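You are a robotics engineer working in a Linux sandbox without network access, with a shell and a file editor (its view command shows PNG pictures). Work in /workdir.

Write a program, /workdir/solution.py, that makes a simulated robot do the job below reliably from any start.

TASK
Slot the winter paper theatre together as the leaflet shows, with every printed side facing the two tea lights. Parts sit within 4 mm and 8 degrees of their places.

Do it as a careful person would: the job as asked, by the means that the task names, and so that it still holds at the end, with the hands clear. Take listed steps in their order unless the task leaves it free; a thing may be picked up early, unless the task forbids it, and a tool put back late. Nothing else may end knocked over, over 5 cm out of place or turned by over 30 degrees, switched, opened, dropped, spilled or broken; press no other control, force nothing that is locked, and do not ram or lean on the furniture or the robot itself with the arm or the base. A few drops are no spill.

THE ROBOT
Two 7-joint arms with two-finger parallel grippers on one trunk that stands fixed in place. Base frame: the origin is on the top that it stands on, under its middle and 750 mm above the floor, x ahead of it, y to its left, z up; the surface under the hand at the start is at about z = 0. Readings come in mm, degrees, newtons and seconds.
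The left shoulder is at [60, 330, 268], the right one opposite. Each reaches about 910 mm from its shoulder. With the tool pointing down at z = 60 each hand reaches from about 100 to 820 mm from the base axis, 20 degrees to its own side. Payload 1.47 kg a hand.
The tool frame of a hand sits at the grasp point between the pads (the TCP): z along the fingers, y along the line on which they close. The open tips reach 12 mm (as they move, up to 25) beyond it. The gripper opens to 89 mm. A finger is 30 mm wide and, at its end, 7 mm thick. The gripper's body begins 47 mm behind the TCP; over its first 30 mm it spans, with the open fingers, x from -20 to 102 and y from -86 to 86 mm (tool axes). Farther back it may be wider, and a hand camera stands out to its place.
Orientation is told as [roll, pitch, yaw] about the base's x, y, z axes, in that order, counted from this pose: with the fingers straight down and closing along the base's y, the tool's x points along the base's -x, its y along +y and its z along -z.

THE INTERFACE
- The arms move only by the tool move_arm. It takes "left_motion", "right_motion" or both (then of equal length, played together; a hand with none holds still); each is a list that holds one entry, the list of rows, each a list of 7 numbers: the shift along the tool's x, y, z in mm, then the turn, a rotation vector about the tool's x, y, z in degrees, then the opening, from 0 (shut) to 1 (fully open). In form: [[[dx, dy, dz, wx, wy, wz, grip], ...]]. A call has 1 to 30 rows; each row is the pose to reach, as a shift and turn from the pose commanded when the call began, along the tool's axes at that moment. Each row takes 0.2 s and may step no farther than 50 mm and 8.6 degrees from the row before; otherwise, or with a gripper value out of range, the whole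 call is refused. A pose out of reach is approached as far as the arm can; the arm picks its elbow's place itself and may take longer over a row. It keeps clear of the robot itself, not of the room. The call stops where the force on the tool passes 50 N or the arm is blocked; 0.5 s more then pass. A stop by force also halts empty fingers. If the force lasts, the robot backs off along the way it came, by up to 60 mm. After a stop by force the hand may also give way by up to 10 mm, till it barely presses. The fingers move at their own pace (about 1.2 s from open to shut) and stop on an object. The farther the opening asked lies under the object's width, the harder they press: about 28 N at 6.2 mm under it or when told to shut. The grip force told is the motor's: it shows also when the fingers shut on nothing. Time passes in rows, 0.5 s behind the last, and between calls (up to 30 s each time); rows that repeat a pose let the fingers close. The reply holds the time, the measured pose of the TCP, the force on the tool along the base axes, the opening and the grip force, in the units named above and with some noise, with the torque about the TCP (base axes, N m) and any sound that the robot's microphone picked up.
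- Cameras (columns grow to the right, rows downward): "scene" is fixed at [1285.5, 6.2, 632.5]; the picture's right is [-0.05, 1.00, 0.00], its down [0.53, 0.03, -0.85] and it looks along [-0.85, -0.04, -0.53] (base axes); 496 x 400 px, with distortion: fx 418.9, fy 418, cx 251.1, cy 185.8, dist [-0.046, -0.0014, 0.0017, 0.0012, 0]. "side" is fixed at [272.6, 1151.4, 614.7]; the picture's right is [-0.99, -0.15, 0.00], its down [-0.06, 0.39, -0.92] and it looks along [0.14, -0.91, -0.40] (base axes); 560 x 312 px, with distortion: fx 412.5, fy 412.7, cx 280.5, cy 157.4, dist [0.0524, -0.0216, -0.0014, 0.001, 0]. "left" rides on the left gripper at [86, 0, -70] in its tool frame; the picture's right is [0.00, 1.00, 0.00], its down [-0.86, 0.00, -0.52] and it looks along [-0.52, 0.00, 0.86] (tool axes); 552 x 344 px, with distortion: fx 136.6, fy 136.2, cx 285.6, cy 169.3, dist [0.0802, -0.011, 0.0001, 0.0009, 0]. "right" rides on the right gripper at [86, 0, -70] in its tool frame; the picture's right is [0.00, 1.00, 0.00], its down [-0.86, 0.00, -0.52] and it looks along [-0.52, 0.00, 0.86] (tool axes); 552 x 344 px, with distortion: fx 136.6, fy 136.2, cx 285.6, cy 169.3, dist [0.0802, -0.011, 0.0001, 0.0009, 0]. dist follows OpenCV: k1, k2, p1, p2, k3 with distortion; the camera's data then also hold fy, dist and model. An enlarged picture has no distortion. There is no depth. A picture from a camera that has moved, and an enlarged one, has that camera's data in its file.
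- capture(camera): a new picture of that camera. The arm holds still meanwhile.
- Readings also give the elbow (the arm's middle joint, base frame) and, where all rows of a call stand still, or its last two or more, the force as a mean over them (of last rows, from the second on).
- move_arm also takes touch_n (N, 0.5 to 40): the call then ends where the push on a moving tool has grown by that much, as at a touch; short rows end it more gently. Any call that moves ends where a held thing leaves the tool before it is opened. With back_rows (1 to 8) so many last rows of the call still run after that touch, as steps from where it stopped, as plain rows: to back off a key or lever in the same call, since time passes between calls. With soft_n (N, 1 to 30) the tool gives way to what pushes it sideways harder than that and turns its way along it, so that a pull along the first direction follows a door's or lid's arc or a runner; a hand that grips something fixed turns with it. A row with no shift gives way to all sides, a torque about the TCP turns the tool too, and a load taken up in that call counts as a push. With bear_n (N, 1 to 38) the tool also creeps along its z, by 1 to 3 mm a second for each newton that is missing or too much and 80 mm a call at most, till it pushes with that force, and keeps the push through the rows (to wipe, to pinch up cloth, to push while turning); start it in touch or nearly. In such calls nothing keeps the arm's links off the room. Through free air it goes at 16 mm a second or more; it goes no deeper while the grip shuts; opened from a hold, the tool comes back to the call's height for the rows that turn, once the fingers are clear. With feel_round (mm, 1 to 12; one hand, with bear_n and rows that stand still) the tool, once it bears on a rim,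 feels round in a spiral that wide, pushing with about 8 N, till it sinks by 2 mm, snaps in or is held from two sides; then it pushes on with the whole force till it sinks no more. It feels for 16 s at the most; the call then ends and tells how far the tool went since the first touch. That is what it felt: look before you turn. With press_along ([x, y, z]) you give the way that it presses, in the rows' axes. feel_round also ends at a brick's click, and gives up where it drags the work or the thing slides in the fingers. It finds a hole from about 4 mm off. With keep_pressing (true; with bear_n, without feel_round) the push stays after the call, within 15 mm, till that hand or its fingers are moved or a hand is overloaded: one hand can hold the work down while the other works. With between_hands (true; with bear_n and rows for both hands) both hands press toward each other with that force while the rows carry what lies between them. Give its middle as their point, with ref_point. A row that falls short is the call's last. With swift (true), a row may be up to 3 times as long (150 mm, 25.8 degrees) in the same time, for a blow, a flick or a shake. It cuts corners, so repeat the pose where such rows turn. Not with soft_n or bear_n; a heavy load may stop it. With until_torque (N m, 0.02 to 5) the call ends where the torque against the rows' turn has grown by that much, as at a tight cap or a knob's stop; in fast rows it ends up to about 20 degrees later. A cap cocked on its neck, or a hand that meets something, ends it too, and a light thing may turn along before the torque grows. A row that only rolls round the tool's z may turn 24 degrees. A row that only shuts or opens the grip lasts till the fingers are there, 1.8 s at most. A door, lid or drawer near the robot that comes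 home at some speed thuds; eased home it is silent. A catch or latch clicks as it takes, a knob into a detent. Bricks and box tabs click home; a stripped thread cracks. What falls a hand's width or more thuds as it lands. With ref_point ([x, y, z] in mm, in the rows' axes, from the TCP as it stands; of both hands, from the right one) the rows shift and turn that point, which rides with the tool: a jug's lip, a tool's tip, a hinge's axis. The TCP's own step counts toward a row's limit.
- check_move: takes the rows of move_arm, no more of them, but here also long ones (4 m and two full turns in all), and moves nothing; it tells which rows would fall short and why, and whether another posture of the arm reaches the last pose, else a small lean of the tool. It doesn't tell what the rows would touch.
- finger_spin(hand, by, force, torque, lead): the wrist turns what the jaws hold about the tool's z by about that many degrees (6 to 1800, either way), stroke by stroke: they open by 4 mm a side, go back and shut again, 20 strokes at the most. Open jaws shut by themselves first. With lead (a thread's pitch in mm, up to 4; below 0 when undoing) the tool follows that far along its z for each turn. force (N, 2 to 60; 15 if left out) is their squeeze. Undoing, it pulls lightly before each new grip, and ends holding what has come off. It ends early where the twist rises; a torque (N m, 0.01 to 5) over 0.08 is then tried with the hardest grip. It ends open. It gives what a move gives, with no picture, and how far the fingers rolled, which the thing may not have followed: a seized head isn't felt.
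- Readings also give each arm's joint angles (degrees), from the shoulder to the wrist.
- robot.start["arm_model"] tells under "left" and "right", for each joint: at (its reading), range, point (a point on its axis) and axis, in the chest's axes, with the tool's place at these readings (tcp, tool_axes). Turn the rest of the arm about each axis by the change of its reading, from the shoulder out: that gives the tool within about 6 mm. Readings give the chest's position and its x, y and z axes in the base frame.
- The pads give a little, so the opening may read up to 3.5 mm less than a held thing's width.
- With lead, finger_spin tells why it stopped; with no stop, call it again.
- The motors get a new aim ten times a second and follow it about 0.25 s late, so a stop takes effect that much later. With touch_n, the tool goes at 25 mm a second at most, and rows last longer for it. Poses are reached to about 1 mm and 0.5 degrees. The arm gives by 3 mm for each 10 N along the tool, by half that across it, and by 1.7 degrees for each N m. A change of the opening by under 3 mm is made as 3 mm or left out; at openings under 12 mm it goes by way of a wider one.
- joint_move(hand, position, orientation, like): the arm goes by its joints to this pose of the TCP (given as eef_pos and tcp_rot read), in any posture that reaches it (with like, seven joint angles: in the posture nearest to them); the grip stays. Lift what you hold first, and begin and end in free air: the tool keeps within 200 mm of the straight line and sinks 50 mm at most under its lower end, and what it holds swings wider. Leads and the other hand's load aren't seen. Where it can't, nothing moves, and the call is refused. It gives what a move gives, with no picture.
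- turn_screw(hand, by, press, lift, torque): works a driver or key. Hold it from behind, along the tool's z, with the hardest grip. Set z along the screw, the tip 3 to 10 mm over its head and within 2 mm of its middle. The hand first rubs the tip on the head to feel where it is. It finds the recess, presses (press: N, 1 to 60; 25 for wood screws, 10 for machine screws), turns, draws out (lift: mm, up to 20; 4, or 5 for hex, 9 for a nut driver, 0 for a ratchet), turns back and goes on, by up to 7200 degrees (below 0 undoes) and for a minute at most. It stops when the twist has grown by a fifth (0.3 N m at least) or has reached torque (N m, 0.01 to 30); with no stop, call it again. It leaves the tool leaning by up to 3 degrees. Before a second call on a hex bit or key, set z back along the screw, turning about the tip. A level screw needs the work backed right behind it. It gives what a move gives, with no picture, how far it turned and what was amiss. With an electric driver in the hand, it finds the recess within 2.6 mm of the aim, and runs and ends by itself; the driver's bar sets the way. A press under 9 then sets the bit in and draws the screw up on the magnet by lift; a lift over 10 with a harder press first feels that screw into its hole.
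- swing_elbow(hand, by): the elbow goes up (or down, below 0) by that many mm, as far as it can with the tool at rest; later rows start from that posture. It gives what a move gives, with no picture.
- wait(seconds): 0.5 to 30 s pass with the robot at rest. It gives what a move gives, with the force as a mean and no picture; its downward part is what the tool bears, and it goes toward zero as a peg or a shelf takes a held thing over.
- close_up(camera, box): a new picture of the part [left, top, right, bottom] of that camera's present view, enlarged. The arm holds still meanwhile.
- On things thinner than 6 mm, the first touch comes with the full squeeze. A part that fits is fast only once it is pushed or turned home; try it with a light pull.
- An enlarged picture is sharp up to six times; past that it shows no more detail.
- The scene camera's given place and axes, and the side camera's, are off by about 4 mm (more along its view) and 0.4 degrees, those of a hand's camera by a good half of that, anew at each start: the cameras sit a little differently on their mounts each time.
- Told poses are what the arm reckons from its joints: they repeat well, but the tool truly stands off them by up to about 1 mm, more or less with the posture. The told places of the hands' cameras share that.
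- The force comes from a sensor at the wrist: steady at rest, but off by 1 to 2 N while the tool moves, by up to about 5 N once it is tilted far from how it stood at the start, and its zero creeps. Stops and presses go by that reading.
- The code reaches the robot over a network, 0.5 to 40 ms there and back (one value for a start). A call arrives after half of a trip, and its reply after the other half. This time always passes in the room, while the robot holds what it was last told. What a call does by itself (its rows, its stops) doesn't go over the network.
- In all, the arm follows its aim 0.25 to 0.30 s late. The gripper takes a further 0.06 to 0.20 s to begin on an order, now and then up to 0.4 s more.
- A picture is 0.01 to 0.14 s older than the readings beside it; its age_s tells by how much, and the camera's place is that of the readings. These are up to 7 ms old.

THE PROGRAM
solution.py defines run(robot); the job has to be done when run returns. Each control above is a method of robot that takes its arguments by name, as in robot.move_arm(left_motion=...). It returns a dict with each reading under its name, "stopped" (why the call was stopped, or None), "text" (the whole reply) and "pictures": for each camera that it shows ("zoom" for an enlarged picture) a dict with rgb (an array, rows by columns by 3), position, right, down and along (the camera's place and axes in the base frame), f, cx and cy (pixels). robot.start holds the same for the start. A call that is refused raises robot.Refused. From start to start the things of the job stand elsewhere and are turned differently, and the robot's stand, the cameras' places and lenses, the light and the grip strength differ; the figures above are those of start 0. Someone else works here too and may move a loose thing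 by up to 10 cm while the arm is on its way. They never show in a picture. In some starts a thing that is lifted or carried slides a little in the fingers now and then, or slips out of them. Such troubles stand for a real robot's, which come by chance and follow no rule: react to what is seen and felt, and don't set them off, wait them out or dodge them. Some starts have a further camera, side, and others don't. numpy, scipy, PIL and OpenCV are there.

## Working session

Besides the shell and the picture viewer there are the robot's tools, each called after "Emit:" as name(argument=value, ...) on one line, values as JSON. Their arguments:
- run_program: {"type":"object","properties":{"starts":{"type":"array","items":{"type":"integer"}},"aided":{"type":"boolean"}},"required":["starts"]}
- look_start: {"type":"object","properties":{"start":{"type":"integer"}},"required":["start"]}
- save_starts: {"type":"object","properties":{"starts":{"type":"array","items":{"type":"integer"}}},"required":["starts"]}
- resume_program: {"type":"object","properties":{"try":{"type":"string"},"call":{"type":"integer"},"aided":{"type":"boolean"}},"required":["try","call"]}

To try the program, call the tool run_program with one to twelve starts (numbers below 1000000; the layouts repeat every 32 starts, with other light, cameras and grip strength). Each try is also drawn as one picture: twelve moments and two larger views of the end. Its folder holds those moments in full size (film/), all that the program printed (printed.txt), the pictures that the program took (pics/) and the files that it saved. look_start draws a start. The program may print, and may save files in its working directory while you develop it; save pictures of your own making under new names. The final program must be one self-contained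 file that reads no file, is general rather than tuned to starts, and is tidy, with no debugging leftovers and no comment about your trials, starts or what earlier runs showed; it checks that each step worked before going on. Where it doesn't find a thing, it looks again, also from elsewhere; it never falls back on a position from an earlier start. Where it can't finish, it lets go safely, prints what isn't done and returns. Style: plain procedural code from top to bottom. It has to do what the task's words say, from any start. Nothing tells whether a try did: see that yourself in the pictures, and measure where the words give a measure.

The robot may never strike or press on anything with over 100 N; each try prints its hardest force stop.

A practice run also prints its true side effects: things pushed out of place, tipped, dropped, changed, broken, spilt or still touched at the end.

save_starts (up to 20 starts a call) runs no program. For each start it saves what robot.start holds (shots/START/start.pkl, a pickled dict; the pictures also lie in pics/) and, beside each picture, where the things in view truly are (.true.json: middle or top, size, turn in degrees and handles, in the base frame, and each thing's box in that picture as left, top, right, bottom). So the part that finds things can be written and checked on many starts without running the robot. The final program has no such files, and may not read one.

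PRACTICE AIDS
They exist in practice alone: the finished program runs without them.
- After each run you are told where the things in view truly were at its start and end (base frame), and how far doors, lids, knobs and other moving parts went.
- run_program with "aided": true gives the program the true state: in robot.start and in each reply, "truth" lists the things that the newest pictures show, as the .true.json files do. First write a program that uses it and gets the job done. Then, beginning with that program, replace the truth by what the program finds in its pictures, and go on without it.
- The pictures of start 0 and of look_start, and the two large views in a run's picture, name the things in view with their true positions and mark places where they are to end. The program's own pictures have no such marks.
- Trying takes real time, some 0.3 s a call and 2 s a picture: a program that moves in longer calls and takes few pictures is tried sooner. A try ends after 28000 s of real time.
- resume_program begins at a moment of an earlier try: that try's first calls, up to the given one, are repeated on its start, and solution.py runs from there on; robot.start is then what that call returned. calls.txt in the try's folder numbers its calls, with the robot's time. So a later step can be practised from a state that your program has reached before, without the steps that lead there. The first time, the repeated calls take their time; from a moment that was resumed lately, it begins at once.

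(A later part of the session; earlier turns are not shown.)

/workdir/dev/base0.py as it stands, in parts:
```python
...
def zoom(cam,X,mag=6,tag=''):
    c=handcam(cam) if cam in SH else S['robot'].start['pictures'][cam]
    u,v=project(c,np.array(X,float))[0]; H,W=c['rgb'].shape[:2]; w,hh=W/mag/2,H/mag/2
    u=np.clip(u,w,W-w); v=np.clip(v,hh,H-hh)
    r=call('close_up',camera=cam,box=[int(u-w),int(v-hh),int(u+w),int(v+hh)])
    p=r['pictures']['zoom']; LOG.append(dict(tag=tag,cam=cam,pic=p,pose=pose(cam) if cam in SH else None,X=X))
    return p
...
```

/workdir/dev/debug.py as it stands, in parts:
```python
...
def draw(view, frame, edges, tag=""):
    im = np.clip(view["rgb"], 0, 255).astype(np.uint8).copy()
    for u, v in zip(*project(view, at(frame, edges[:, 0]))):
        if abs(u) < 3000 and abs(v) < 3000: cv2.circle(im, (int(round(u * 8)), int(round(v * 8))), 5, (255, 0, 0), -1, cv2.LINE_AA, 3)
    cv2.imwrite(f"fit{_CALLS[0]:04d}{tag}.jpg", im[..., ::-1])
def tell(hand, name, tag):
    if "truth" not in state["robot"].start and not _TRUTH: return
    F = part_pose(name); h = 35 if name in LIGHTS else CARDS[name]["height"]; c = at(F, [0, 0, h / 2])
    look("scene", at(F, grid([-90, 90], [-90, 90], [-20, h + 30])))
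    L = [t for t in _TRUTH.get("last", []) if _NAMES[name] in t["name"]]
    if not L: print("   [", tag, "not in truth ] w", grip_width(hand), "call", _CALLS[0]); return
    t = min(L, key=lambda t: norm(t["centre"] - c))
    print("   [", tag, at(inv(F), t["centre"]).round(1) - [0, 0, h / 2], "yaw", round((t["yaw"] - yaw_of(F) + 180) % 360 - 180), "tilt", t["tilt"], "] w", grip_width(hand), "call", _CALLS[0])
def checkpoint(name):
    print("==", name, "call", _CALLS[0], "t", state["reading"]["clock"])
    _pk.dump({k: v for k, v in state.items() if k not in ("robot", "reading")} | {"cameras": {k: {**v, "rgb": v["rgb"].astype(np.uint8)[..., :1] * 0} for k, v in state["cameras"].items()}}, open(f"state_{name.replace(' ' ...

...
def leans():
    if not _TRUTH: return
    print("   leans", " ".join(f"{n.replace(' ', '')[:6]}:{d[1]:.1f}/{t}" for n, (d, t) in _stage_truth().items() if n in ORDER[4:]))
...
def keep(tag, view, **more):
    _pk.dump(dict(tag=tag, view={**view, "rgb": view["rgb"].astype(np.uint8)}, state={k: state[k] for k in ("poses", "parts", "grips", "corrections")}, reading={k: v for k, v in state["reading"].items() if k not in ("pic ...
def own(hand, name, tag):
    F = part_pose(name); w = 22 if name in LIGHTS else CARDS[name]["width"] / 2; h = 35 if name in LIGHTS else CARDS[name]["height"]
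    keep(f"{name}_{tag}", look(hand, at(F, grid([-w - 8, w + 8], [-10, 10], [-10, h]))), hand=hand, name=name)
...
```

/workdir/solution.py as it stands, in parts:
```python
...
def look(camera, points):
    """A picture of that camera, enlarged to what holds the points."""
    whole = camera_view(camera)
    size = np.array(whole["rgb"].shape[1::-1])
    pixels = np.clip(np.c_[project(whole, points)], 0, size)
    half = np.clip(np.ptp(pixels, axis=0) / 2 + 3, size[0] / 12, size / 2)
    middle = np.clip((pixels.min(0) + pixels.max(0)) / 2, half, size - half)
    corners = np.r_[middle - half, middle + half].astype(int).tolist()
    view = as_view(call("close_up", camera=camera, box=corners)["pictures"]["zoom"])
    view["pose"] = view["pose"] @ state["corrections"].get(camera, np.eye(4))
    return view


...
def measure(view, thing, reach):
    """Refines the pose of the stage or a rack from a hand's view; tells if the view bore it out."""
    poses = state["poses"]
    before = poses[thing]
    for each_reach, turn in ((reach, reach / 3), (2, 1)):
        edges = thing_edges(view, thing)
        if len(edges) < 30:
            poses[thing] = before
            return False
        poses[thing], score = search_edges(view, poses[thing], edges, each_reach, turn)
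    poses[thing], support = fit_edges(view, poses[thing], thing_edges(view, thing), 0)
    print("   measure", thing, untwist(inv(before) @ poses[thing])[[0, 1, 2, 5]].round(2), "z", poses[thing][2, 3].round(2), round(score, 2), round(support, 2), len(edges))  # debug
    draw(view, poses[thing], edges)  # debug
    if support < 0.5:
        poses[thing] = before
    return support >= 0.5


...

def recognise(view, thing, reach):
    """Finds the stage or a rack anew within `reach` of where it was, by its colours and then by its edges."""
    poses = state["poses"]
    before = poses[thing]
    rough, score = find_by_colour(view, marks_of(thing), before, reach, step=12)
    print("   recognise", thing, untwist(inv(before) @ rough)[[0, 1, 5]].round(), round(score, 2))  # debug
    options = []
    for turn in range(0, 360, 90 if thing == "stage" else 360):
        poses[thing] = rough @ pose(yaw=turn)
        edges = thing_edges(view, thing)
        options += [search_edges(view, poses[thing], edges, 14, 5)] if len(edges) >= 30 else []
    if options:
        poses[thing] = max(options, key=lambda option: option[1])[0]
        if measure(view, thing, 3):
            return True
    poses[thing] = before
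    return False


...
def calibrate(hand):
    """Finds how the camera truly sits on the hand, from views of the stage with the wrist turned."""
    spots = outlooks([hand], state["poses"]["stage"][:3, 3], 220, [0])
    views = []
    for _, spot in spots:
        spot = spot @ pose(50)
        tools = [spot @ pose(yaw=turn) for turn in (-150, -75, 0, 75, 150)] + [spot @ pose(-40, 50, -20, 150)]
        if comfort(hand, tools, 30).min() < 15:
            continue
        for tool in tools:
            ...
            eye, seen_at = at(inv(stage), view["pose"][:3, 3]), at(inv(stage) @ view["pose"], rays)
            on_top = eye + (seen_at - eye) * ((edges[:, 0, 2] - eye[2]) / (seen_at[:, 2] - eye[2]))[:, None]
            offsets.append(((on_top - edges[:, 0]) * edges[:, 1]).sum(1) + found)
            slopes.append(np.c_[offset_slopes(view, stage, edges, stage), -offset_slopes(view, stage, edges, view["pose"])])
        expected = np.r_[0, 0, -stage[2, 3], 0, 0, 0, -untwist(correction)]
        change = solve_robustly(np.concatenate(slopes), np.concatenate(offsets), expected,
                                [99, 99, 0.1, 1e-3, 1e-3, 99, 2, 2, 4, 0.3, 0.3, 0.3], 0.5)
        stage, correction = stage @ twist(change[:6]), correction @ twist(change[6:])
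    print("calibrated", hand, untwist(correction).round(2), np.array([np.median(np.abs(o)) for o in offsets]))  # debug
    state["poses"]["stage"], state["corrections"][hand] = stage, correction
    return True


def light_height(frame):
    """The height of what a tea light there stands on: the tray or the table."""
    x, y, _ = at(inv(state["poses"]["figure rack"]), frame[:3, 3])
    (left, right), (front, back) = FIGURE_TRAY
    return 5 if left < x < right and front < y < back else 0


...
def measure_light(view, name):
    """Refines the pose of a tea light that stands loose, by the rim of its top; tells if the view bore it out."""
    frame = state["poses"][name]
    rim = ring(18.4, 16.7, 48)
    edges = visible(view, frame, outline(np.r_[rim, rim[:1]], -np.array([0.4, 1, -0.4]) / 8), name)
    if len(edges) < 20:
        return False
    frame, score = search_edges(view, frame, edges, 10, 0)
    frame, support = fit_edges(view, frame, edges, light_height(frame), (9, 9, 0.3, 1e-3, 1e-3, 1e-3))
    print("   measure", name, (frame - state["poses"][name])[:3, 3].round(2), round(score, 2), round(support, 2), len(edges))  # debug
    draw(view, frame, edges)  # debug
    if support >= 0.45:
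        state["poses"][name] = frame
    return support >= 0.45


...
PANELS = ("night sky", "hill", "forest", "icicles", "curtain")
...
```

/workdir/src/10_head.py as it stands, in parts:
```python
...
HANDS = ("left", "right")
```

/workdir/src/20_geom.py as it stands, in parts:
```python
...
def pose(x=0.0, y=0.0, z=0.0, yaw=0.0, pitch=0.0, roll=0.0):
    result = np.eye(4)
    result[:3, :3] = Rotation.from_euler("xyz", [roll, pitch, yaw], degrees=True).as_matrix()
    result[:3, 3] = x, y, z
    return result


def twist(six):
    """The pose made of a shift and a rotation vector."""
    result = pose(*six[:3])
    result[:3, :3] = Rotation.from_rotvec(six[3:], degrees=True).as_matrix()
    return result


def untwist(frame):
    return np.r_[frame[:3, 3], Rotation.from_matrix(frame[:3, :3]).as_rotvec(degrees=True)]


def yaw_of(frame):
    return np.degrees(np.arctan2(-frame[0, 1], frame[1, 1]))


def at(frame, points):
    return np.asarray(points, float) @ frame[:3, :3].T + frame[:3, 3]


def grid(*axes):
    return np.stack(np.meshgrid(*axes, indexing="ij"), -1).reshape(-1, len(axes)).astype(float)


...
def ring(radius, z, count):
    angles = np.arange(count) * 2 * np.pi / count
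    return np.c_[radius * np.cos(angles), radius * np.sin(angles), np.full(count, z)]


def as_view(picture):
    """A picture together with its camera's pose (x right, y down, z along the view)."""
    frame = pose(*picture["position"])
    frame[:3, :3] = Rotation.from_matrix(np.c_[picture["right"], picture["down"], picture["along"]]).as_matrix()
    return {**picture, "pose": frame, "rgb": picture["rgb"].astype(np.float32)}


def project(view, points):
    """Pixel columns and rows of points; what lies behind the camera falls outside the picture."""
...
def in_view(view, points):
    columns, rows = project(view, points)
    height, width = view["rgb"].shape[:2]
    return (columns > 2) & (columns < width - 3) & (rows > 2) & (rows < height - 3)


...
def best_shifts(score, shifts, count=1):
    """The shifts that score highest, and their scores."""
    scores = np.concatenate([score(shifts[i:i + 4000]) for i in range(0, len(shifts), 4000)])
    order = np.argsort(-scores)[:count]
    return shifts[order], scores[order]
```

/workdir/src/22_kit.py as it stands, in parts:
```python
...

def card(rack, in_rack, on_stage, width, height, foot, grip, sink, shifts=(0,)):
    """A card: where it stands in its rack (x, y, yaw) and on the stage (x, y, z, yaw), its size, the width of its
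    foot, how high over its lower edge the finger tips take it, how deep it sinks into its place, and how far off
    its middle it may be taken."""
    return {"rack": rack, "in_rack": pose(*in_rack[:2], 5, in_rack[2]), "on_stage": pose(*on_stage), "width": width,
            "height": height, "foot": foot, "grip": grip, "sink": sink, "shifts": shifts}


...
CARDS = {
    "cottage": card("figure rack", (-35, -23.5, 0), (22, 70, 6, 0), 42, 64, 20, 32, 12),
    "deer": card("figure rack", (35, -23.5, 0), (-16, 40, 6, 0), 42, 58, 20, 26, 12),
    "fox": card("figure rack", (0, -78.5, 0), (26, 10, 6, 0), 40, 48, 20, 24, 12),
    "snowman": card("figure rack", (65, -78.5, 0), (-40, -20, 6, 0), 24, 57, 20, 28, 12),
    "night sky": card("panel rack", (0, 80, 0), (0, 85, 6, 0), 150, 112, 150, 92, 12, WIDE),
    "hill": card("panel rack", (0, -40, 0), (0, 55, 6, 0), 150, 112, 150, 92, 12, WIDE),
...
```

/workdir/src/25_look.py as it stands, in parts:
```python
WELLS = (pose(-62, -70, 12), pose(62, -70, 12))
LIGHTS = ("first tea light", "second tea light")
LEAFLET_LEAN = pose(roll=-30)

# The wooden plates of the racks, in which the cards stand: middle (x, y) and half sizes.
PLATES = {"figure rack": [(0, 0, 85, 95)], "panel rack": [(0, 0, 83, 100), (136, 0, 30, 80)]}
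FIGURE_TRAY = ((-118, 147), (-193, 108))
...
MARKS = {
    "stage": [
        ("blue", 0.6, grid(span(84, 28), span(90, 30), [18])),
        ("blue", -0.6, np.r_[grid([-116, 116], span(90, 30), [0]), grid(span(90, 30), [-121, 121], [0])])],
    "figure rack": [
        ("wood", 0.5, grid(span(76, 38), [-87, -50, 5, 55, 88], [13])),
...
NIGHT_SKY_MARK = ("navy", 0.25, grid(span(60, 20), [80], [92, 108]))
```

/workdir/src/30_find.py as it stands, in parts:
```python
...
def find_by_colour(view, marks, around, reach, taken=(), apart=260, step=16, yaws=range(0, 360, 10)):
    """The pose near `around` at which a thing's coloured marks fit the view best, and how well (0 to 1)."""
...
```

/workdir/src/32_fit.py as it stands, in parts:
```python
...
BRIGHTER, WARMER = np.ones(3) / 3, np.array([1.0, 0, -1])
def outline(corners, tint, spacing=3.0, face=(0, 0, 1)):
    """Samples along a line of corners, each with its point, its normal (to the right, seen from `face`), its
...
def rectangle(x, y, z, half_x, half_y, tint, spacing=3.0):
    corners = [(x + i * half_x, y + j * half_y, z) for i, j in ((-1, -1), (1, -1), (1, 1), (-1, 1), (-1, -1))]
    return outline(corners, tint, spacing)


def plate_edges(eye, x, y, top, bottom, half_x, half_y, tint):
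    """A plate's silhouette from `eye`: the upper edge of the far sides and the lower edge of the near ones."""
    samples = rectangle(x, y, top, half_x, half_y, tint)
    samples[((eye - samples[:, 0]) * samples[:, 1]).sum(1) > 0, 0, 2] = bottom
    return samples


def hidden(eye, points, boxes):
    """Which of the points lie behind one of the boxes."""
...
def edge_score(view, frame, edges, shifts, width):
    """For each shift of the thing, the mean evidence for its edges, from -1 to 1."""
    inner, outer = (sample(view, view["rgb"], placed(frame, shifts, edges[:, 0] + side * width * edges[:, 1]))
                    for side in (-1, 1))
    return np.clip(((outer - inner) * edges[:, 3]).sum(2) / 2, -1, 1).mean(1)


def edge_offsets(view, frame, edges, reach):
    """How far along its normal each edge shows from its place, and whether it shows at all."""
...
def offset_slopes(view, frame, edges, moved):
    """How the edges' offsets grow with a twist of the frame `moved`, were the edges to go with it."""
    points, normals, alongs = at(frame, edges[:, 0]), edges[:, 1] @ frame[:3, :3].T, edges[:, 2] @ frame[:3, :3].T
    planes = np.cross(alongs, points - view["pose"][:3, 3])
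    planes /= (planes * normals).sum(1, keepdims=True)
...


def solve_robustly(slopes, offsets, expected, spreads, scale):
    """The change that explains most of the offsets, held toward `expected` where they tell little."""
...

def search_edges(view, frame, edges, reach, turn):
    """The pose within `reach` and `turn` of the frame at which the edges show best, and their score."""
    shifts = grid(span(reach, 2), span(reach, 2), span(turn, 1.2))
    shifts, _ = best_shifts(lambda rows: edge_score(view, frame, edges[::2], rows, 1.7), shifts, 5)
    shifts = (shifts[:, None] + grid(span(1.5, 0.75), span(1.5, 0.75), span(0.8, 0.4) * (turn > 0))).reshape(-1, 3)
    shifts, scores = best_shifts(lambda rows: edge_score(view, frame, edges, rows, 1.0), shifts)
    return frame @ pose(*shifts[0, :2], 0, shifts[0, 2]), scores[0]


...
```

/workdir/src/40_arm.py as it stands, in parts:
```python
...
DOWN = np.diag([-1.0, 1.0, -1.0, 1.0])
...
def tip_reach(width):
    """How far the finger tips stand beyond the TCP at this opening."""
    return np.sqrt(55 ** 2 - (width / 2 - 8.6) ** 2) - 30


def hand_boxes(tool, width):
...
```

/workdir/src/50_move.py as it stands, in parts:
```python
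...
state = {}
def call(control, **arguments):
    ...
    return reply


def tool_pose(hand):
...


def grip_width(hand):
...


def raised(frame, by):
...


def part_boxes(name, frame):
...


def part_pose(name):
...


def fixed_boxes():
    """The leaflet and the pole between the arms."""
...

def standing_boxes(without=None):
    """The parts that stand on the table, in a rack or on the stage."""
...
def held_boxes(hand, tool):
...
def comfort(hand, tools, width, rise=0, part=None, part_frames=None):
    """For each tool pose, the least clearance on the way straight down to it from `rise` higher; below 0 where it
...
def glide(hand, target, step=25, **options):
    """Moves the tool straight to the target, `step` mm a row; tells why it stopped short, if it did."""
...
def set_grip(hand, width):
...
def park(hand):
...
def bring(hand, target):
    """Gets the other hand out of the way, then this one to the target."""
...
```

View /workdir/v/a.png

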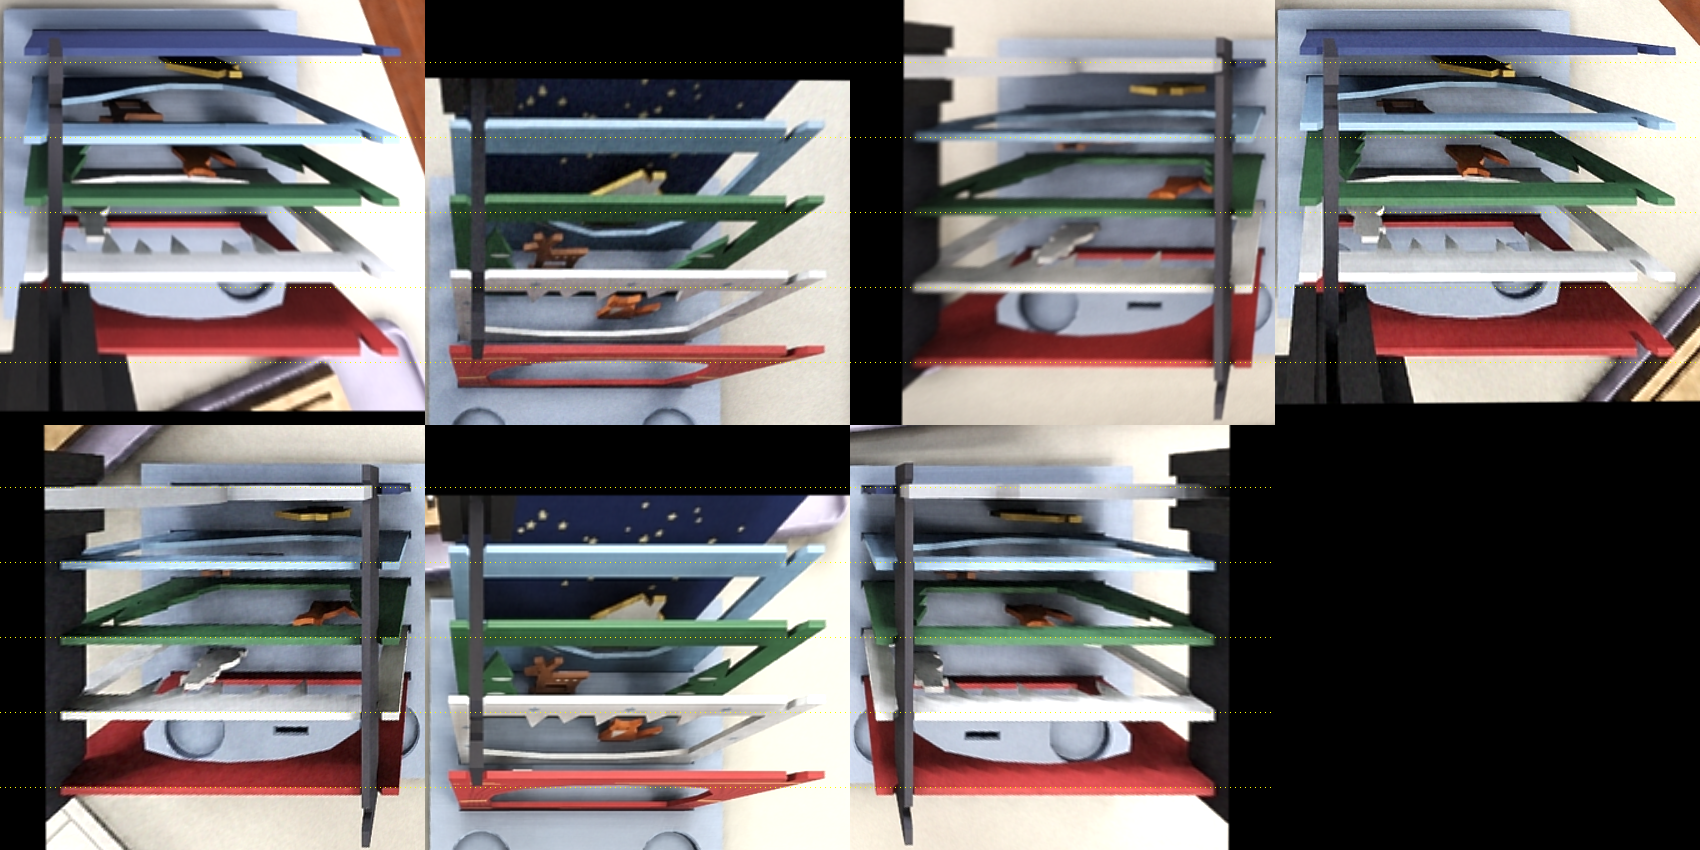

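```bash
cd /workdir && python - <<'E'
import re
def sub(f,a,b):
    t=open(f).read(); assert a in t,(f,a); open(f,'w').write(t.replace(a,b))
sub('src/22_kit.py','LEAFLET_LEAN','LEAFLET_LEAN') if False else None
sub('src/25_look.py','LEAFLET_LEAN = pose(roll=-30)','LEAFLET_LEAN = pose(z=4, roll=-30)') if 'LEAFLET_LEAN = ' in open('src/25_look.py').read() else sub('src/22_kit.py','LEAFLET_LEAN = pose(roll=-30)','LEAFLET_LEAN = pose(z=4, roll=-30)')
t=open('src/32_fit.py').read()
t=t[:t.index('def search_edges')]+'''def search_edges(view, frame, edges, reach, turn, step=2.0):
    """The pose within `reach` and `turn` of the frame at which the edges show best, and their score."""
    shifts = grid(span(reach, step), span(reach, step), span(turn, 1.2))
    shifts, _ = best_shifts(lambda rows: edge_score(view, frame, edges[::2], rows, 0.85 * step), shifts, 5)
    nearby = grid(span(2, 1) * 0.375 * step, span(2, 1) * 0.375 * step, span(0.8, 0.4) * (turn > 0))
    shifts, scores = best_shifts(lambda rows: edge_score(view, frame, edges, rows, step / 2),
                                 (shifts[:, None] + nearby).reshape(-1, 3))
    return frame @ pose(*shifts[0, :2], 0, shifts[0, 2]), scores[0]


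def fit_edges(view, frame, edges, spreads, height=None):
    """Refines a pose so that the edges fit, as far as the spreads allow; a thing that stands is held to `height`."""
    for reach in (1.8, 1.2, 0.9):
        offsets, seen = edge_offsets(view, frame, edges, reach)
        expected = [0, 0, 0 if height is None else height - frame[2, 3], 0, 0, 0]
        slopes = offset_slopes(view, frame, edges, frame)
        frame = frame @ twist(solve_robustly(slopes[seen], offsets[seen], expected, spreads, 0.4))
    return frame


def borne_out(view, frame, edges):
    """The share of the edges that show at their places, across x or across y, whichever is less."""
    offsets, seen = edge_offsets(view, frame, edges, 0.9)
    weights = edges[:, 1, :2] ** 2
    return (weights[seen & (np.abs(offsets) < 0.7)].sum(0) / (weights.sum(0) + 3)).min()
'''
open('src/32_fit.py','w').write(t)
E
cat > src/55_see.py <<'E'


# ---------------------------------------------------------------- looking

def whole_view(camera, tool=None):
    """What the camera takes in as it stands now, or with its hand at `tool`, without a new picture."""
    view = state["cameras"][camera]
    if camera in HANDS:
        return {**view, "pose": (tool_pose(camera) if tool is None else tool) @ view["pose"]}
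    return view


def look(camera, points):
    """A picture of that camera, enlarged to what holds the points."""
    whole = whole_view(camera)
    size = np.array(whole["rgb"].shape[1::-1])
    pixels = np.clip(np.c_[project(whole, points)], 0, size)
    half = np.clip(np.ptp(pixels, axis=0) / 2 + 3, size[0] / 12, size / 2)
    middle = np.clip((pixels.min(0) + pixels.max(0)) / 2, half, size - half)
    corners = np.r_[middle - half, middle + half].astype(int).tolist()
    view = as_view(call("close_up", camera=camera, box=corners)["pictures"]["zoom"])
    view["pose"] = view["pose"] @ state["corrections"].get(camera, np.eye(4))
    return view


def around(frame, reach):
    return at(frame, ring(reach, 15, 16))


def shown(view, points, tools, without=None):
    """Which of the points the view shows, past the parts and the hands at these tool poses."""
    blockers = fixed_boxes() + standing_boxes(without)
    for hand, tool in tools.items():
        boxes = hand_boxes(tool, grip_width(hand))
        blockers += boxes[:3] + boxes[4:] + held_boxes(hand, tool)
    return in_view(view, points) & ~hidden(view["pose"][:3, 3], points, blockers)


def visible(view, frame, edges, without=None):
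    return edges[shown(view, at(frame, edges[:, 0]), {hand: tool_pose(hand) for hand in HANDS}, without)]


def outlooks(hands, points, height, turns=range(-150, 180, 30)):
    """Hands and tool poses from which to look down on the points, the fullest and most comfortable views first."""
    middle, found = points.mean(0)[:2], []
    for hand in hands:
        bearing = np.degrees(np.arctan2(*(middle - state["arms"][hand]["point"][0, :2])[::-1]))
        options = [(pose(*middle, height + up, bearing) @ pose(-back, yaw=180 + turn) @ DOWN @ pose(-50), back + up)
                   for back in (0, 60, 120, 200, 280) for up in (0, 70) for turn in turns]
        for (tool, cost), room in zip(options, comfort(hand, [tool for tool, _ in options], 30)):
            if room > 15:
                share = shown(whole_view(hand, tool), points, {hand: tool}).mean()
                found.append((cost + 4 * max(0, 40 - room) - 500 * share, hand, tool))
    return [(hand, tool) for _, hand, tool in sorted(found, key=lambda option: option[0])]


def views_from_above(points, height=360):
    """Yields views of the points from up to three places, by a hand that holds something or else by either."""
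    hands = [support for support, _ in state["parts"].values() if support in HANDS] or HANDS
    for hand, tool in outlooks(hands, points, height)[:21:7]:
        if bring(hand, tool):
            yield look(hand, points)


def views_from_afar():
    """Yields whole views of the table from the fixed cameras, then from the hands' cameras."""
    for camera in sorted(state["cameras"], key=lambda name: (name in HANDS, name)):
        yield as_view(call("capture", camera=camera)["pictures"][camera])


# ---------------------------------------------------------------- the stage, the racks and the leaflet

def rim_edges(view, thing):
    """The edges round the stage, or round a rack's plates, that the view should show."""
    frame = state["poses"][thing]
    eye = at(inv(frame), view["pose"][:3, 3])
    if thing == "stage":
        return visible(view, frame, plate_edges(eye, 0, 0, 18, 0, 95.2, 100.3, WARMER / 10))
    return visible(view, frame, np.concatenate([plate_edges(eye, x, y, 13, 5, half_x, half_y, -WARMER / 20)
                                                for x, y, half_x, half_y in PLATES[thing]]))


def thing_edges(view, thing):
    """A thing's rim, and on the stage the empty slots too."""
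    slots = [rectangle(*card["on_stage"][:2, 3], 17, card["foot"] / 2 + 0.15, 1.75, BRIGHTER / 25)
             for name, card in CARDS.items()
             if thing == "stage" and card["on_stage"][2, 3] < 18 and state["parts"][name][0] != "stage"]
    return np.concatenate([rim_edges(view, thing)] + [visible(view, state["poses"][thing], slot) for slot in slots])


def measure(view, thing, reach):
    """Refines the pose of the stage or a rack from a hand's view; tells if the view bore it out."""
    poses = state["poses"]
    before = poses[thing]
    for each_reach in (reach, 2):
        edges = thing_edges(view, thing)
        if len(edges) >= 30:
            poses[thing], _ = search_edges(view, poses[thing], edges, each_reach, each_reach / 3)
    edges, rim = thing_edges(view, thing), rim_edges(view, thing)
    if len(rim) >= 30:
        poses[thing] = fit_edges(view, poses[thing], edges, (9, 9, 0.6, 1e-3, 1e-3, 5), 0)
        support = min(borne_out(view, poses[thing], rim), borne_out(view, poses[thing], edges))
        print("   measure", thing, untwist(inv(before) @ poses[thing])[[0, 1, 2, 5]].round(2), "z", poses[thing][2, 3].round(2), round(support, 2), len(rim), len(edges))  # debug
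        draw(view, poses[thing], edges)  # debug
        if support >= 0.5:
            return True
    poses[thing] = before
    return False


def guess(view, thing, near=pose(400), reach=720, step=16):
    """A thing's pose as its colours suggest it, and how well they fit."""
    marks = MARKS[thing] + [NIGHT_SKY_MARK] * (thing == "panel rack" == state["parts"]["night sky"][0])
    taken = [state["poses"]["figure rack"]] if thing == "panel rack" else []
    return find_by_colour(view, marks, near, reach, taken, step=step)


def recognise(view, thing, reach):
    """Finds the stage or a rack anew within `reach` of where it was, by its colours and then by its edges."""
    poses = state["poses"]
    before = poses[thing]
    rough, score = guess(view, thing, before, reach, 12)
    print("   recognise", thing, untwist(inv(before) @ rough)[[0, 1, 5]].round(), round(score, 2))  # debug
    options = []
    for turn in range(0, 360, 90 if thing == "stage" else 360):
        poses[thing] = rough @ pose(yaw=turn)
        edges = thing_edges(view, thing)
        options += [search_edges(view, poses[thing], edges, 14, 5)] if len(edges) >= 30 else []
    if options:
        poses[thing] = max(options, key=lambda option: option[1])[0]
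        if measure(view, thing, 3):
            return True
    poses[thing] = before
    return False


def search(thing, reach):
    """Looks for the stage or a rack from above, first where it was, then where the other cameras suggest."""
    if any(recognise(view, thing, reach) for view in views_from_above(around(state["poses"][thing], 130 + reach))):
        return True
    for far_view in views_from_afar():
        state["poses"][thing], _ = guess(far_view, thing)
        if any(recognise(view, thing, 72) for view in views_from_above(around(state["poses"][thing], 200))):
            return True
    return False


def measure_leaflet():
    """Refines the leaflet's pose by its outline, since the arms pass close to it; tells if that showed."""
    poses = state["poses"]
    corners = at(LEAFLET_LEAN, [(-210, 0, 0), (210, 0, 0), (210, 0, 297), (-210, 0, 297), (-210, 0, 0)])
    edges = outline(corners, -BRIGHTER / 6, 6, -LEAFLET_LEAN[:3, 1])
    for view in views_from_above(at(poses["leaflet"] @ LEAFLET_LEAN, grid(span(240, 120), [-30], [-20, 150, 310])), 400):
        frame, score = guess(view, "leaflet", poses["leaflet"], 56, 8)
        frame, edge_share = search_edges(view, frame, edges[in_view(view, at(frame, edges[:, 0]))], 21, 5, 3.5)
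        keep("leaflet", view); draw(view, frame, edges)  # debug
        print("leaflet", frame[:2, 3].round(), round(yaw_of(frame)), round(score, 2), round(edge_share, 2))  # debug
        if score > 0.45 and edge_share > 0.4:
            poses["leaflet"] = frame
            return True
    return False


def calibrate(hand):
    """Finds how the camera truly sits on the hand, from views of the stage with the wrist turned."""
    spots = [spot @ pose(50) for _, spot in outlooks([hand], around(state["poses"]["stage"], 50), 220, [0])]
    rounds = ([spot @ pose(yaw=turn) for turn in span(150, 75)] + [spot @ pose(-40, 50, -20, 150)] for spot in spots)
    sightings = []
    for tool in next((tools for tools in rounds if comfort(hand, tools, 30).min() >= 15), []):
        if bring(hand, tool):
            view = look(hand, around(state["poses"]["stage"], 145))
            if measure(view, "stage", 12):
                stage, edges = state["poses"]["stage"], thing_edges(view, "stage")
                offsets, seen = edge_offsets(view, stage, edges, 1.2)
                rays = at(inv(view["pose"]) @ stage, edges[:, 0] + offsets[:, None] * edges[:, 1])
                sightings.append((view["pose"], rays[seen], edges[seen]))
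    if len(sightings) < 3:
        return
    stage, correction = state["poses"]["stage"], np.eye(4)
    for _ in range(4):
        slopes, offsets = [], []
        for camera, rays, edges in sightings:
            view = {"pose": camera @ correction}
            eye, seen_at = at(inv(stage), view["pose"][:3, 3]), at(inv(stage) @ view["pose"], rays)
            on_stage = eye + (seen_at - eye) * ((edges[:, 0, 2] - eye[2]) / (seen_at[:, 2] - eye[2]))[:, None]
            offsets.append(((on_stage - edges[:, 0]) * edges[:, 1]).sum(1))
            slopes.append(np.c_[offset_slopes(view, stage, edges, stage),
                                -offset_slopes(view, stage, edges, view["pose"])])
        expected = np.r_[0, 0, -stage[2, 3], 0, 0, 0, -untwist(correction)]
        change = solve_robustly(np.concatenate(slopes), np.concatenate(offsets), expected,
                                [99, 99, 0.1, 1e-3, 1e-3, 99, 2, 2, 4, 0.3, 0.3, 0.3], 0.5)
        stage, correction = stage @ twist(change[:6]), correction @ twist(change[6:])
    print("calibrated", hand, untwist(correction).round(2), np.array([np.median(np.abs(o)) for o in offsets]))  # debug
    state["poses"]["stage"], state["corrections"][hand] = stage, correction


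# ---------------------------------------------------------------- the tea lights

def light_height(frame):
    """The height of what a tea light there stands on: the tray or the table."""
    x, y, _ = at(inv(state["poses"]["figure rack"]), frame[:3, 3])
    (left, right), (front, back) = FIGURE_TRAY
    return 5 if left < x < right and front < y < back else 0


def spot_light(view, name, middle, reach):
    """Looks for a tea light other than the one already known, and notes where it stands; tells if it shows."""
    others = [part_pose(other) for other in LIGHTS if other in state["parts"] and other != name]
    frame, score = find_by_colour(view, MARKS["tea light"], pose(*middle[:2, 3], 3), reach, others, 30, 3, [0])
    print("   light", name, frame[:3, 3].round(), round(score, 2))  # debug
    if score > 0.4:
        state["poses"][name], state["parts"][name] = pose(*frame[:2, 3], light_height(frame)), (name, np.eye(4))
    return score > 0.4


def search_light(name):
    """Looks for a tea light round the figures' tray, then round the stage and the other tray."""
    for thing in ("figure rack", "stage", "panel rack"):
        middle = state["poses"][thing] @ pose(15, -30)
        if any(spot_light(view, name, middle, 330) for view in views_from_above(around(middle, 260))):
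            return True
    return False


def measure_light(view, name):
    """Refines the pose of a tea light that stands loose, by the rim of its top; tells if the view bore it out."""
    frame, rim = state["poses"][name], ring(18.4, 16.7, 48)
    edges = visible(view, frame, outline(np.r_[rim, rim[:1]], -np.array([0.4, 1, -0.4]) / 8), name)
    if len(edges) < 20:
        return False
    frame, _ = search_edges(view, frame, edges, 10, 0)
    frame = fit_edges(view, frame, edges, (9, 9, 0.3, 1e-3, 1e-3, 1e-3), light_height(frame))
    print("   measure", name, (frame - state["poses"][name])[:3, 3].round(2), round(borne_out(view, frame, edges), 2), len(edges))  # debug
    draw(view, frame, edges)  # debug
    if borne_out(view, frame, edges) < 0.4:
        return False
    state["poses"][name] = frame
    return True


def survey():
    """Finds the leaflet, the stage, the racks and the tea lights, and sets the hands' cameras right."""
    for hand in HANDS:
        glide(hand, raised(tool_pose(hand), 400 - tool_pose(hand)[2, 3]))
        set_grip(hand, 20)
    for view in views_from_afar():
        for thing in ("leaflet", "stage", "figure rack", "panel rack"):
            state["poses"][thing], score = guess(view, thing)
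            print(thing, state["poses"][thing][:2, 3].round(), round(yaw_of(state["poses"][thing])), round(score, 2))  # debug
        if measure_leaflet():
            break
    else:
        raise Unfinished("the leaflet cannot be found")
    for thing in ("panel rack", "figure rack", "stage"):
        if not search(thing, 72):
            raise Unfinished(f"the {thing} cannot be found")
    for hand in HANDS:
        calibrate(hand)
    for name in LIGHTS:
        search_light(name)
E
cat > src/60_job.py <<'E'


# ---------------------------------------------------------------- choosing how to hold a part

def finger_pose(x, height, yaw, tilt, width, slide=0):
    """The tool's pose in a part's frame, with the lowest corner of the finger tips at that height."""
    lift = 15.5 * abs(np.sin(np.radians(tilt)))
    return pose(x, 0, height + lift, yaw) @ pose(slide, pitch=tilt) @ pose(z=tip_reach(width)) @ DOWN


def grasps_of(name):
    """The ways to hold the part: the tool's pose in the part's frame, and a cost. The sleigh and the tea lights
    belong so close to the curtain that the hand has to lean away from it, with the jaws closing along it."""
    part = PARTS[name]
    if name in LIGHTS:
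        return [(finger_pose(0, part["grip"], yaw, tilt, 37, slide), abs(tilt + 20) / 5)
                for yaw in range(0, 360, 30) for tilt, slide in ((-15, -6), (-20, -4), (-28, 0), (-36, 3))]
    if name == "sleigh":
        along_its_ends = pose(1, 0, 25, pitch=-10) @ pose(z=-25)
        return [(along_its_ends @ finger_pose(0, part["grip"], 90, tilt, 39, slide), abs(tilt + 20) / 3)
                for tilt, slide in ((-15, -4), (-20, 0), (-26, 2), (-34, 4))]
    tilts = span(14, 7) if name in COMBS else span(30, 10)
    return [(finger_pose(x, part["grip"], yaw, tilt, 3), abs(tilt) / 3 + abs(x) / 8)
            for yaw in (0, 180) for tilt in tilts for x in (span(25, 25) if name in PANELS else [0])]


def places_of(name):
    """Where the part belongs on the stage, in each of the turns that it may have there."""
    turns = range(0, 360, 30 if name in LIGHTS else 180 if name in COMBS else 360)
    return [PARTS[name]["on_stage"] @ pose(yaw=turn) for turn in turns]


def rise_over(support, frame):
    """How far a part at `frame` must rise to pass over what stands on that support."""
    tops = [each[2, 3] + each[3, 2] for name, (stands_on, _) in state["parts"].items() if stands_on == support
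            for each in part_boxes(name, part_pose(name))]
    return max(60, max(tops, default=0) + 18 - frame[2, 3])


def room_at(hand, name, support, local, grasps):
    """For each grasp, the clearance with which the hand comes straight down to the part at that place."""
    frame = state["poses"][support] @ local
    return comfort(hand, [frame @ grasp for grasp in grasps], PARTS[name]["jaws"][0], rise_over(support, frame),
                   part_boxes(name, frame), name)


def choose_grasp(name):
    """The hand and the grasp that suit both the part's present place and its place on the stage."""
    grasps, costs = (np.array(each) for each in zip(*grasps_of(name)))
    options = []
    for hand in HANDS:
        taking = room_at(hand, name, *state["parts"][name], grasps)
        usable = np.flatnonzero(taking > 0)
        if len(usable):
            placing = np.max([room_at(hand, name, "stage", place, grasps[usable]) for place in places_of(name)], 0)
            options += [(min(room, 28) + min(room, 80) / 100 - costs[i], room, hand, grasps[i])
                        for i, room in zip(usable, np.minimum(taking[usable], placing)) if room > 0]
    if not options:
        raise Unfinished(f"no hand reaches both the {name} and its place")
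    best = max(options, key=lambda option: option[0])
    print(name, best[2], "comfort", round(best[1]), "grasp", untwist(best[3] @ DOWN).round())  # debug
    return best[2:]


# ---------------------------------------------------------------- handling one part

def still_there(hand, thing, reach):
    """Measures the thing afresh from where the hand is; tells if it is within `reach` of where it was."""
    if thing in LIGHTS:
        return (state["parts"][thing][0] == hand
                or measure_light(look(hand, around(state["poses"][thing], 36)), thing))
    middle = state["poses"][thing] @ pose(40 * (thing == "panel rack"))
    return measure(look(hand, around(middle, 150)), thing, reach)


def approach(hand, support, local, rise, near):
    """Brings the tool to `near` above its pose `local` on the support, by way of `rise` above it. Where the support
    is not as it was, the hand goes up again and looks for it, and this tells False."""
    def target(height):
        return raised(state["poses"][support] @ local, height)

    if not bring(hand, target(rise)):
        raise Unfinished(f"the way to the {support} is not clear")
    if still_there(hand, support, 8):
        stopped = glide(hand, target(near + 10), 5, touch_n=6)
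        if still_there(hand, support, 6) and not stopped:
            glide(hand, target(near), 5)
            return True
        glide(hand, raised(tool_pose(hand), (target(rise) - tool_pose(hand))[2, 3]))
    if not (search_light(support) if support in LIGHTS else search(support, 120)):
        raise Unfinished(f"the {support} cannot be found")
    return False


def holds(hand, name):
    return grip_width(hand) > PARTS[name]["jaws"][1] + 1.3


def take(name):
    """Takes the part up from where it stands, if it can."""
    part, (support, local) = PARTS[name], state["parts"][name]
    hand, grasp = choose_grasp(name)
    rise = rise_over(support, part_pose(name))
    set_grip(hand, part["jaws"][0])
    if not approach(hand, support, local @ grasp, rise, part["height"] - part["grip"] + 4):
        return
    if not glide(hand, part_pose(name) @ grasp, 4, touch_n=6):
        set_grip(hand, part["jaws"][1])
        print("   gripped", untwist(inv(part_pose(name) @ grasp) @ tool_pose(hand)).round(1), grip_width(hand), state["reading"][hand + "_finger_force"])  # debug
        if holds(hand, name):
            # The jaws centre the part between them and turn a card flat to their pads.
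            miss = untwist(inv(tool_pose(hand)) @ part_pose(name) @ grasp)
            state["parts"][name] = (hand, twist(miss * [1, 0, 1, 0, 1, 0]) @ inv(grasp))
        else:
            set_grip(hand, part["jaws"][0])
    glide(hand, raised(tool_pose(hand), 14), 3)
    glide(hand, raised(tool_pose(hand), rise - 14))
    tell(hand, name, "lifted")  # debug


def measure_in_hand(hand, name):
    """Corrects how the sleigh lies in the jaws, by the edges of its tab and runner."""
    face = pose(y=-1.5, roll=90)
    edges = np.concatenate([outline(line, np.array([1, 0, 0]) / 20, 1.5) for line in (
        [(-18, 12, 0), (-10, 12, 0), (-10, 2, 0)], [(-8, 0, 0), (8, 0, 0)], [(10, 2, 0), (10, 12, 0), (16, 12, 0)])])
    view = look(hand, at(part_pose(name), grid([-30, 30], [0], [-15, 40])))
    frame, _ = search_edges(view, part_pose(name) @ face, edges, 8, 12)
    frame = fit_edges(view, frame, edges, (9, 9, 1e-3, 1e-3, 1e-3, 9))
    print("   in hand", untwist(inv(part_pose(name)) @ frame @ inv(face)).round(1), round(borne_out(view, frame, edges), 2)); draw(view, frame, edges)  # debug
    if borne_out(view, frame, edges) > 0.5:
        state["parts"][name] = (hand, inv(tool_pose(hand)) @ frame @ inv(face))


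def lower(hand, seat, sink):
    """Lowers the held part to its seat, and bears lightly on it where it catches; tells if it got there."""
    if glide(hand, raised(seat, -1.5), 1, touch_n=3.5) and 1.5 < (tool_pose(hand) - seat)[2, 3]:
        call("move_arm", **{hand + "_motion": [[[0, 0, 0, 0, 0, 0, state["grips"][hand]]] * 14]}, bear_n=4,
             press_along=(-tool_pose(hand)[2, :3]).tolist())
        print("   bore")  # debug
    print("   lowered", untwist(inv(seat) @ tool_pose(hand)).round(1), "short", round((tool_pose(hand) - seat)[2, 3], 1), state["reading"][hand + "_wrist_force"])  # debug
    return (tool_pose(hand) - seat)[2, 3] < 2.5


def trial_shifts(name, support):
    """The shifts (x, y) from its place at which a part is tried, one after the other."""
    if support == "stage" and name == COMBS[0]:
        return (0, 5), (2, 5), (-2, 5)
    if support == "stage" and PARTS[name]["on_stage"][2, 3] > 100:
        return (0, 0), (0, 3), (0, -3), (2, 0), (-2, 0), (0, 5), (0, -5)
    return (0, 0), (0, 1.8), (0, -1.8), (2.5, 0), (-2.5, 0)


def put(name, support, local):
    """Sets the held part into that place and lets go; tells False if it is tried there and does not go in."""
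    hand, part = state["parts"][name][0], PARTS[name]
    rise = rise_over(support, state["poses"][support] @ local)
    shifts = trial_shifts(name, support)
    if not approach(hand, support, pose(*shifts[0]) @ local @ inv(state["parts"][name][1]), rise, part["sink"] + 5):
        return True
    tell(hand, name, "near"); own(hand, name, "near")  # debug
    for shift in shifts:
        if not holds(hand, name):
            return True
        if name == "sleigh":
            measure_in_hand(hand, name)
        seat = state["poses"][support] @ pose(*shift) @ local @ inv(state["parts"][name][1])
        if shift != shifts[0] or name == "sleigh":
            glide(hand, raised(seat, part["sink"] + 5), 5)
        if lower(hand, seat, part["sink"]) and holds(hand, name):
            break
        tell(hand, name, "stuck")  # debug
        glide(hand, raised(seat, part["sink"] + 5), 3)
    else:
        glide(hand, raised(seat, rise))
        return False
    backward = state["poses"][support][:3, 1]
    if local[2, 3] > 100 and shift[1]:
        glide(hand, pose(*backward * -shift[1]) @ tool_pose(hand), 1)
    set_grip(hand, part["jaws"][2])
    state["parts"][name] = (support, local)
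    if support == "stage" and name in PANELS:
        glide(hand, pose(*backward * 10) @ tool_pose(hand), 1)
    glide(hand, raised(tool_pose(hand), 30), 8)
    glide(hand, raised(tool_pose(hand), rise - 30))
    tell(hand, name, "placed"); leans()  # debug
    return True


def lean_back(name):
    """Tips a standing panel to the back of its slot's play."""
    for _ in range(3):
        hand, grasp = choose_grasp(name)
        rise = rise_over("stage", part_pose(name))
        set_grip(hand, 22)
        if approach(hand, "stage", state["parts"][name][1] @ raised(grasp, 10), rise, 14):
            if not glide(hand, raised(part_pose(name) @ grasp, 10), 2, touch_n=4):
                set_grip(hand, 14)
                glide(hand, pose(*state["poses"]["stage"][:3, 1] * 10.5) @ tool_pose(hand), 1)
            glide(hand, raised(tool_pose(hand), 20), 8)
            glide(hand, raised(tool_pose(hand), rise - 30))
            return


def install(name):
    """Brings the part from where it stands to its place on the stage."""
    if name not in state["parts"] and not search_light(name):
        raise Unfinished(f"the {name} cannot be found")
    for _ in range(10):
        support, local = state["parts"][name]
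        if support == "stage":
            return
        if support not in HANDS:
            state["origin"] = support, local
            take(name)
        elif not holds(support, name):
            raise Unfinished(f"the {name} has fallen")
        else:
            places = places_of(name)
            rooms = [room_at(support, name, "stage", place, [inv(local)])[0] for place in places]
            if max(rooms) < -3 or not put(name, "stage", places[np.argmax(rooms)]):
                put(name, *state["origin"])
                if name == COMBS[0] and state["parts"][name][0] not in HANDS:
                    for panel in PANELS:
                        lean_back(panel)
    raise Unfinished(f"the {name} does not go into its place")


def run(robot):
    start = robot.start
    state.update(robot=robot, reading=start, poses={}, corrections={}, grips=dict.fromkeys(HANDS, 1.0),
                 parts={name: (card["rack"], card["in_rack"]) for name, card in CARDS.items()},
                 cameras={name: as_view(picture) for name, picture in start["pictures"].items()},
                 arms={hand: {"chest": np.array(start["chest position"], float),
                              **{key: np.array(value, float) for key, value in start["arm_model"][hand].items()}}
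                       for hand in HANDS})
    for hand in HANDS:
        state["cameras"][hand]["pose"] = inv(tool_pose(hand)) @ state["cameras"][hand]["pose"]
    try:
        survey()
        for name in PARTS:
            checkpoint(name)  # debug
            install(name)
        outcome = "done"
    except Unfinished as reason:
        outcome = f"Not done: {reason}"
    for hand in HANDS:
        park(hand)
    finale()  # debug
    print(outcome)
E
cat src/22_kit.py | head -3; head -12 src/25_look.py
```

```text
# ---------------------------------------------------------------- the kit
WELLS = (pose(-62, -70, 12), pose(62, -70, 12))
LIGHTS = ("first tea light", "second tea light")
LEAFLET_LEAN = pose(z=4, roll=-30)

# The wooden plates of the racks, in which the cards stand: middle (x, y) and half sizes.
PLATES = {"figure rack": [(0, 0, 85, 95)], "panel rack": [(0, 0, 83, 100), (136, 0, 30, 80)]}
FIGURE_TRAY = ((-118, 147), (-193, 108))

# Colours as log(red / green), log(blue / green) and log(green), each less that of the table top: mean and spread.
COLOURS = {
    "white": ((0.0, 0.01, 0.1), (0.035, 0.045, 0.22)),
    "blue": ((-0.1, 0.13, -0.05), (0.045, 0.06, 0.25)),
```

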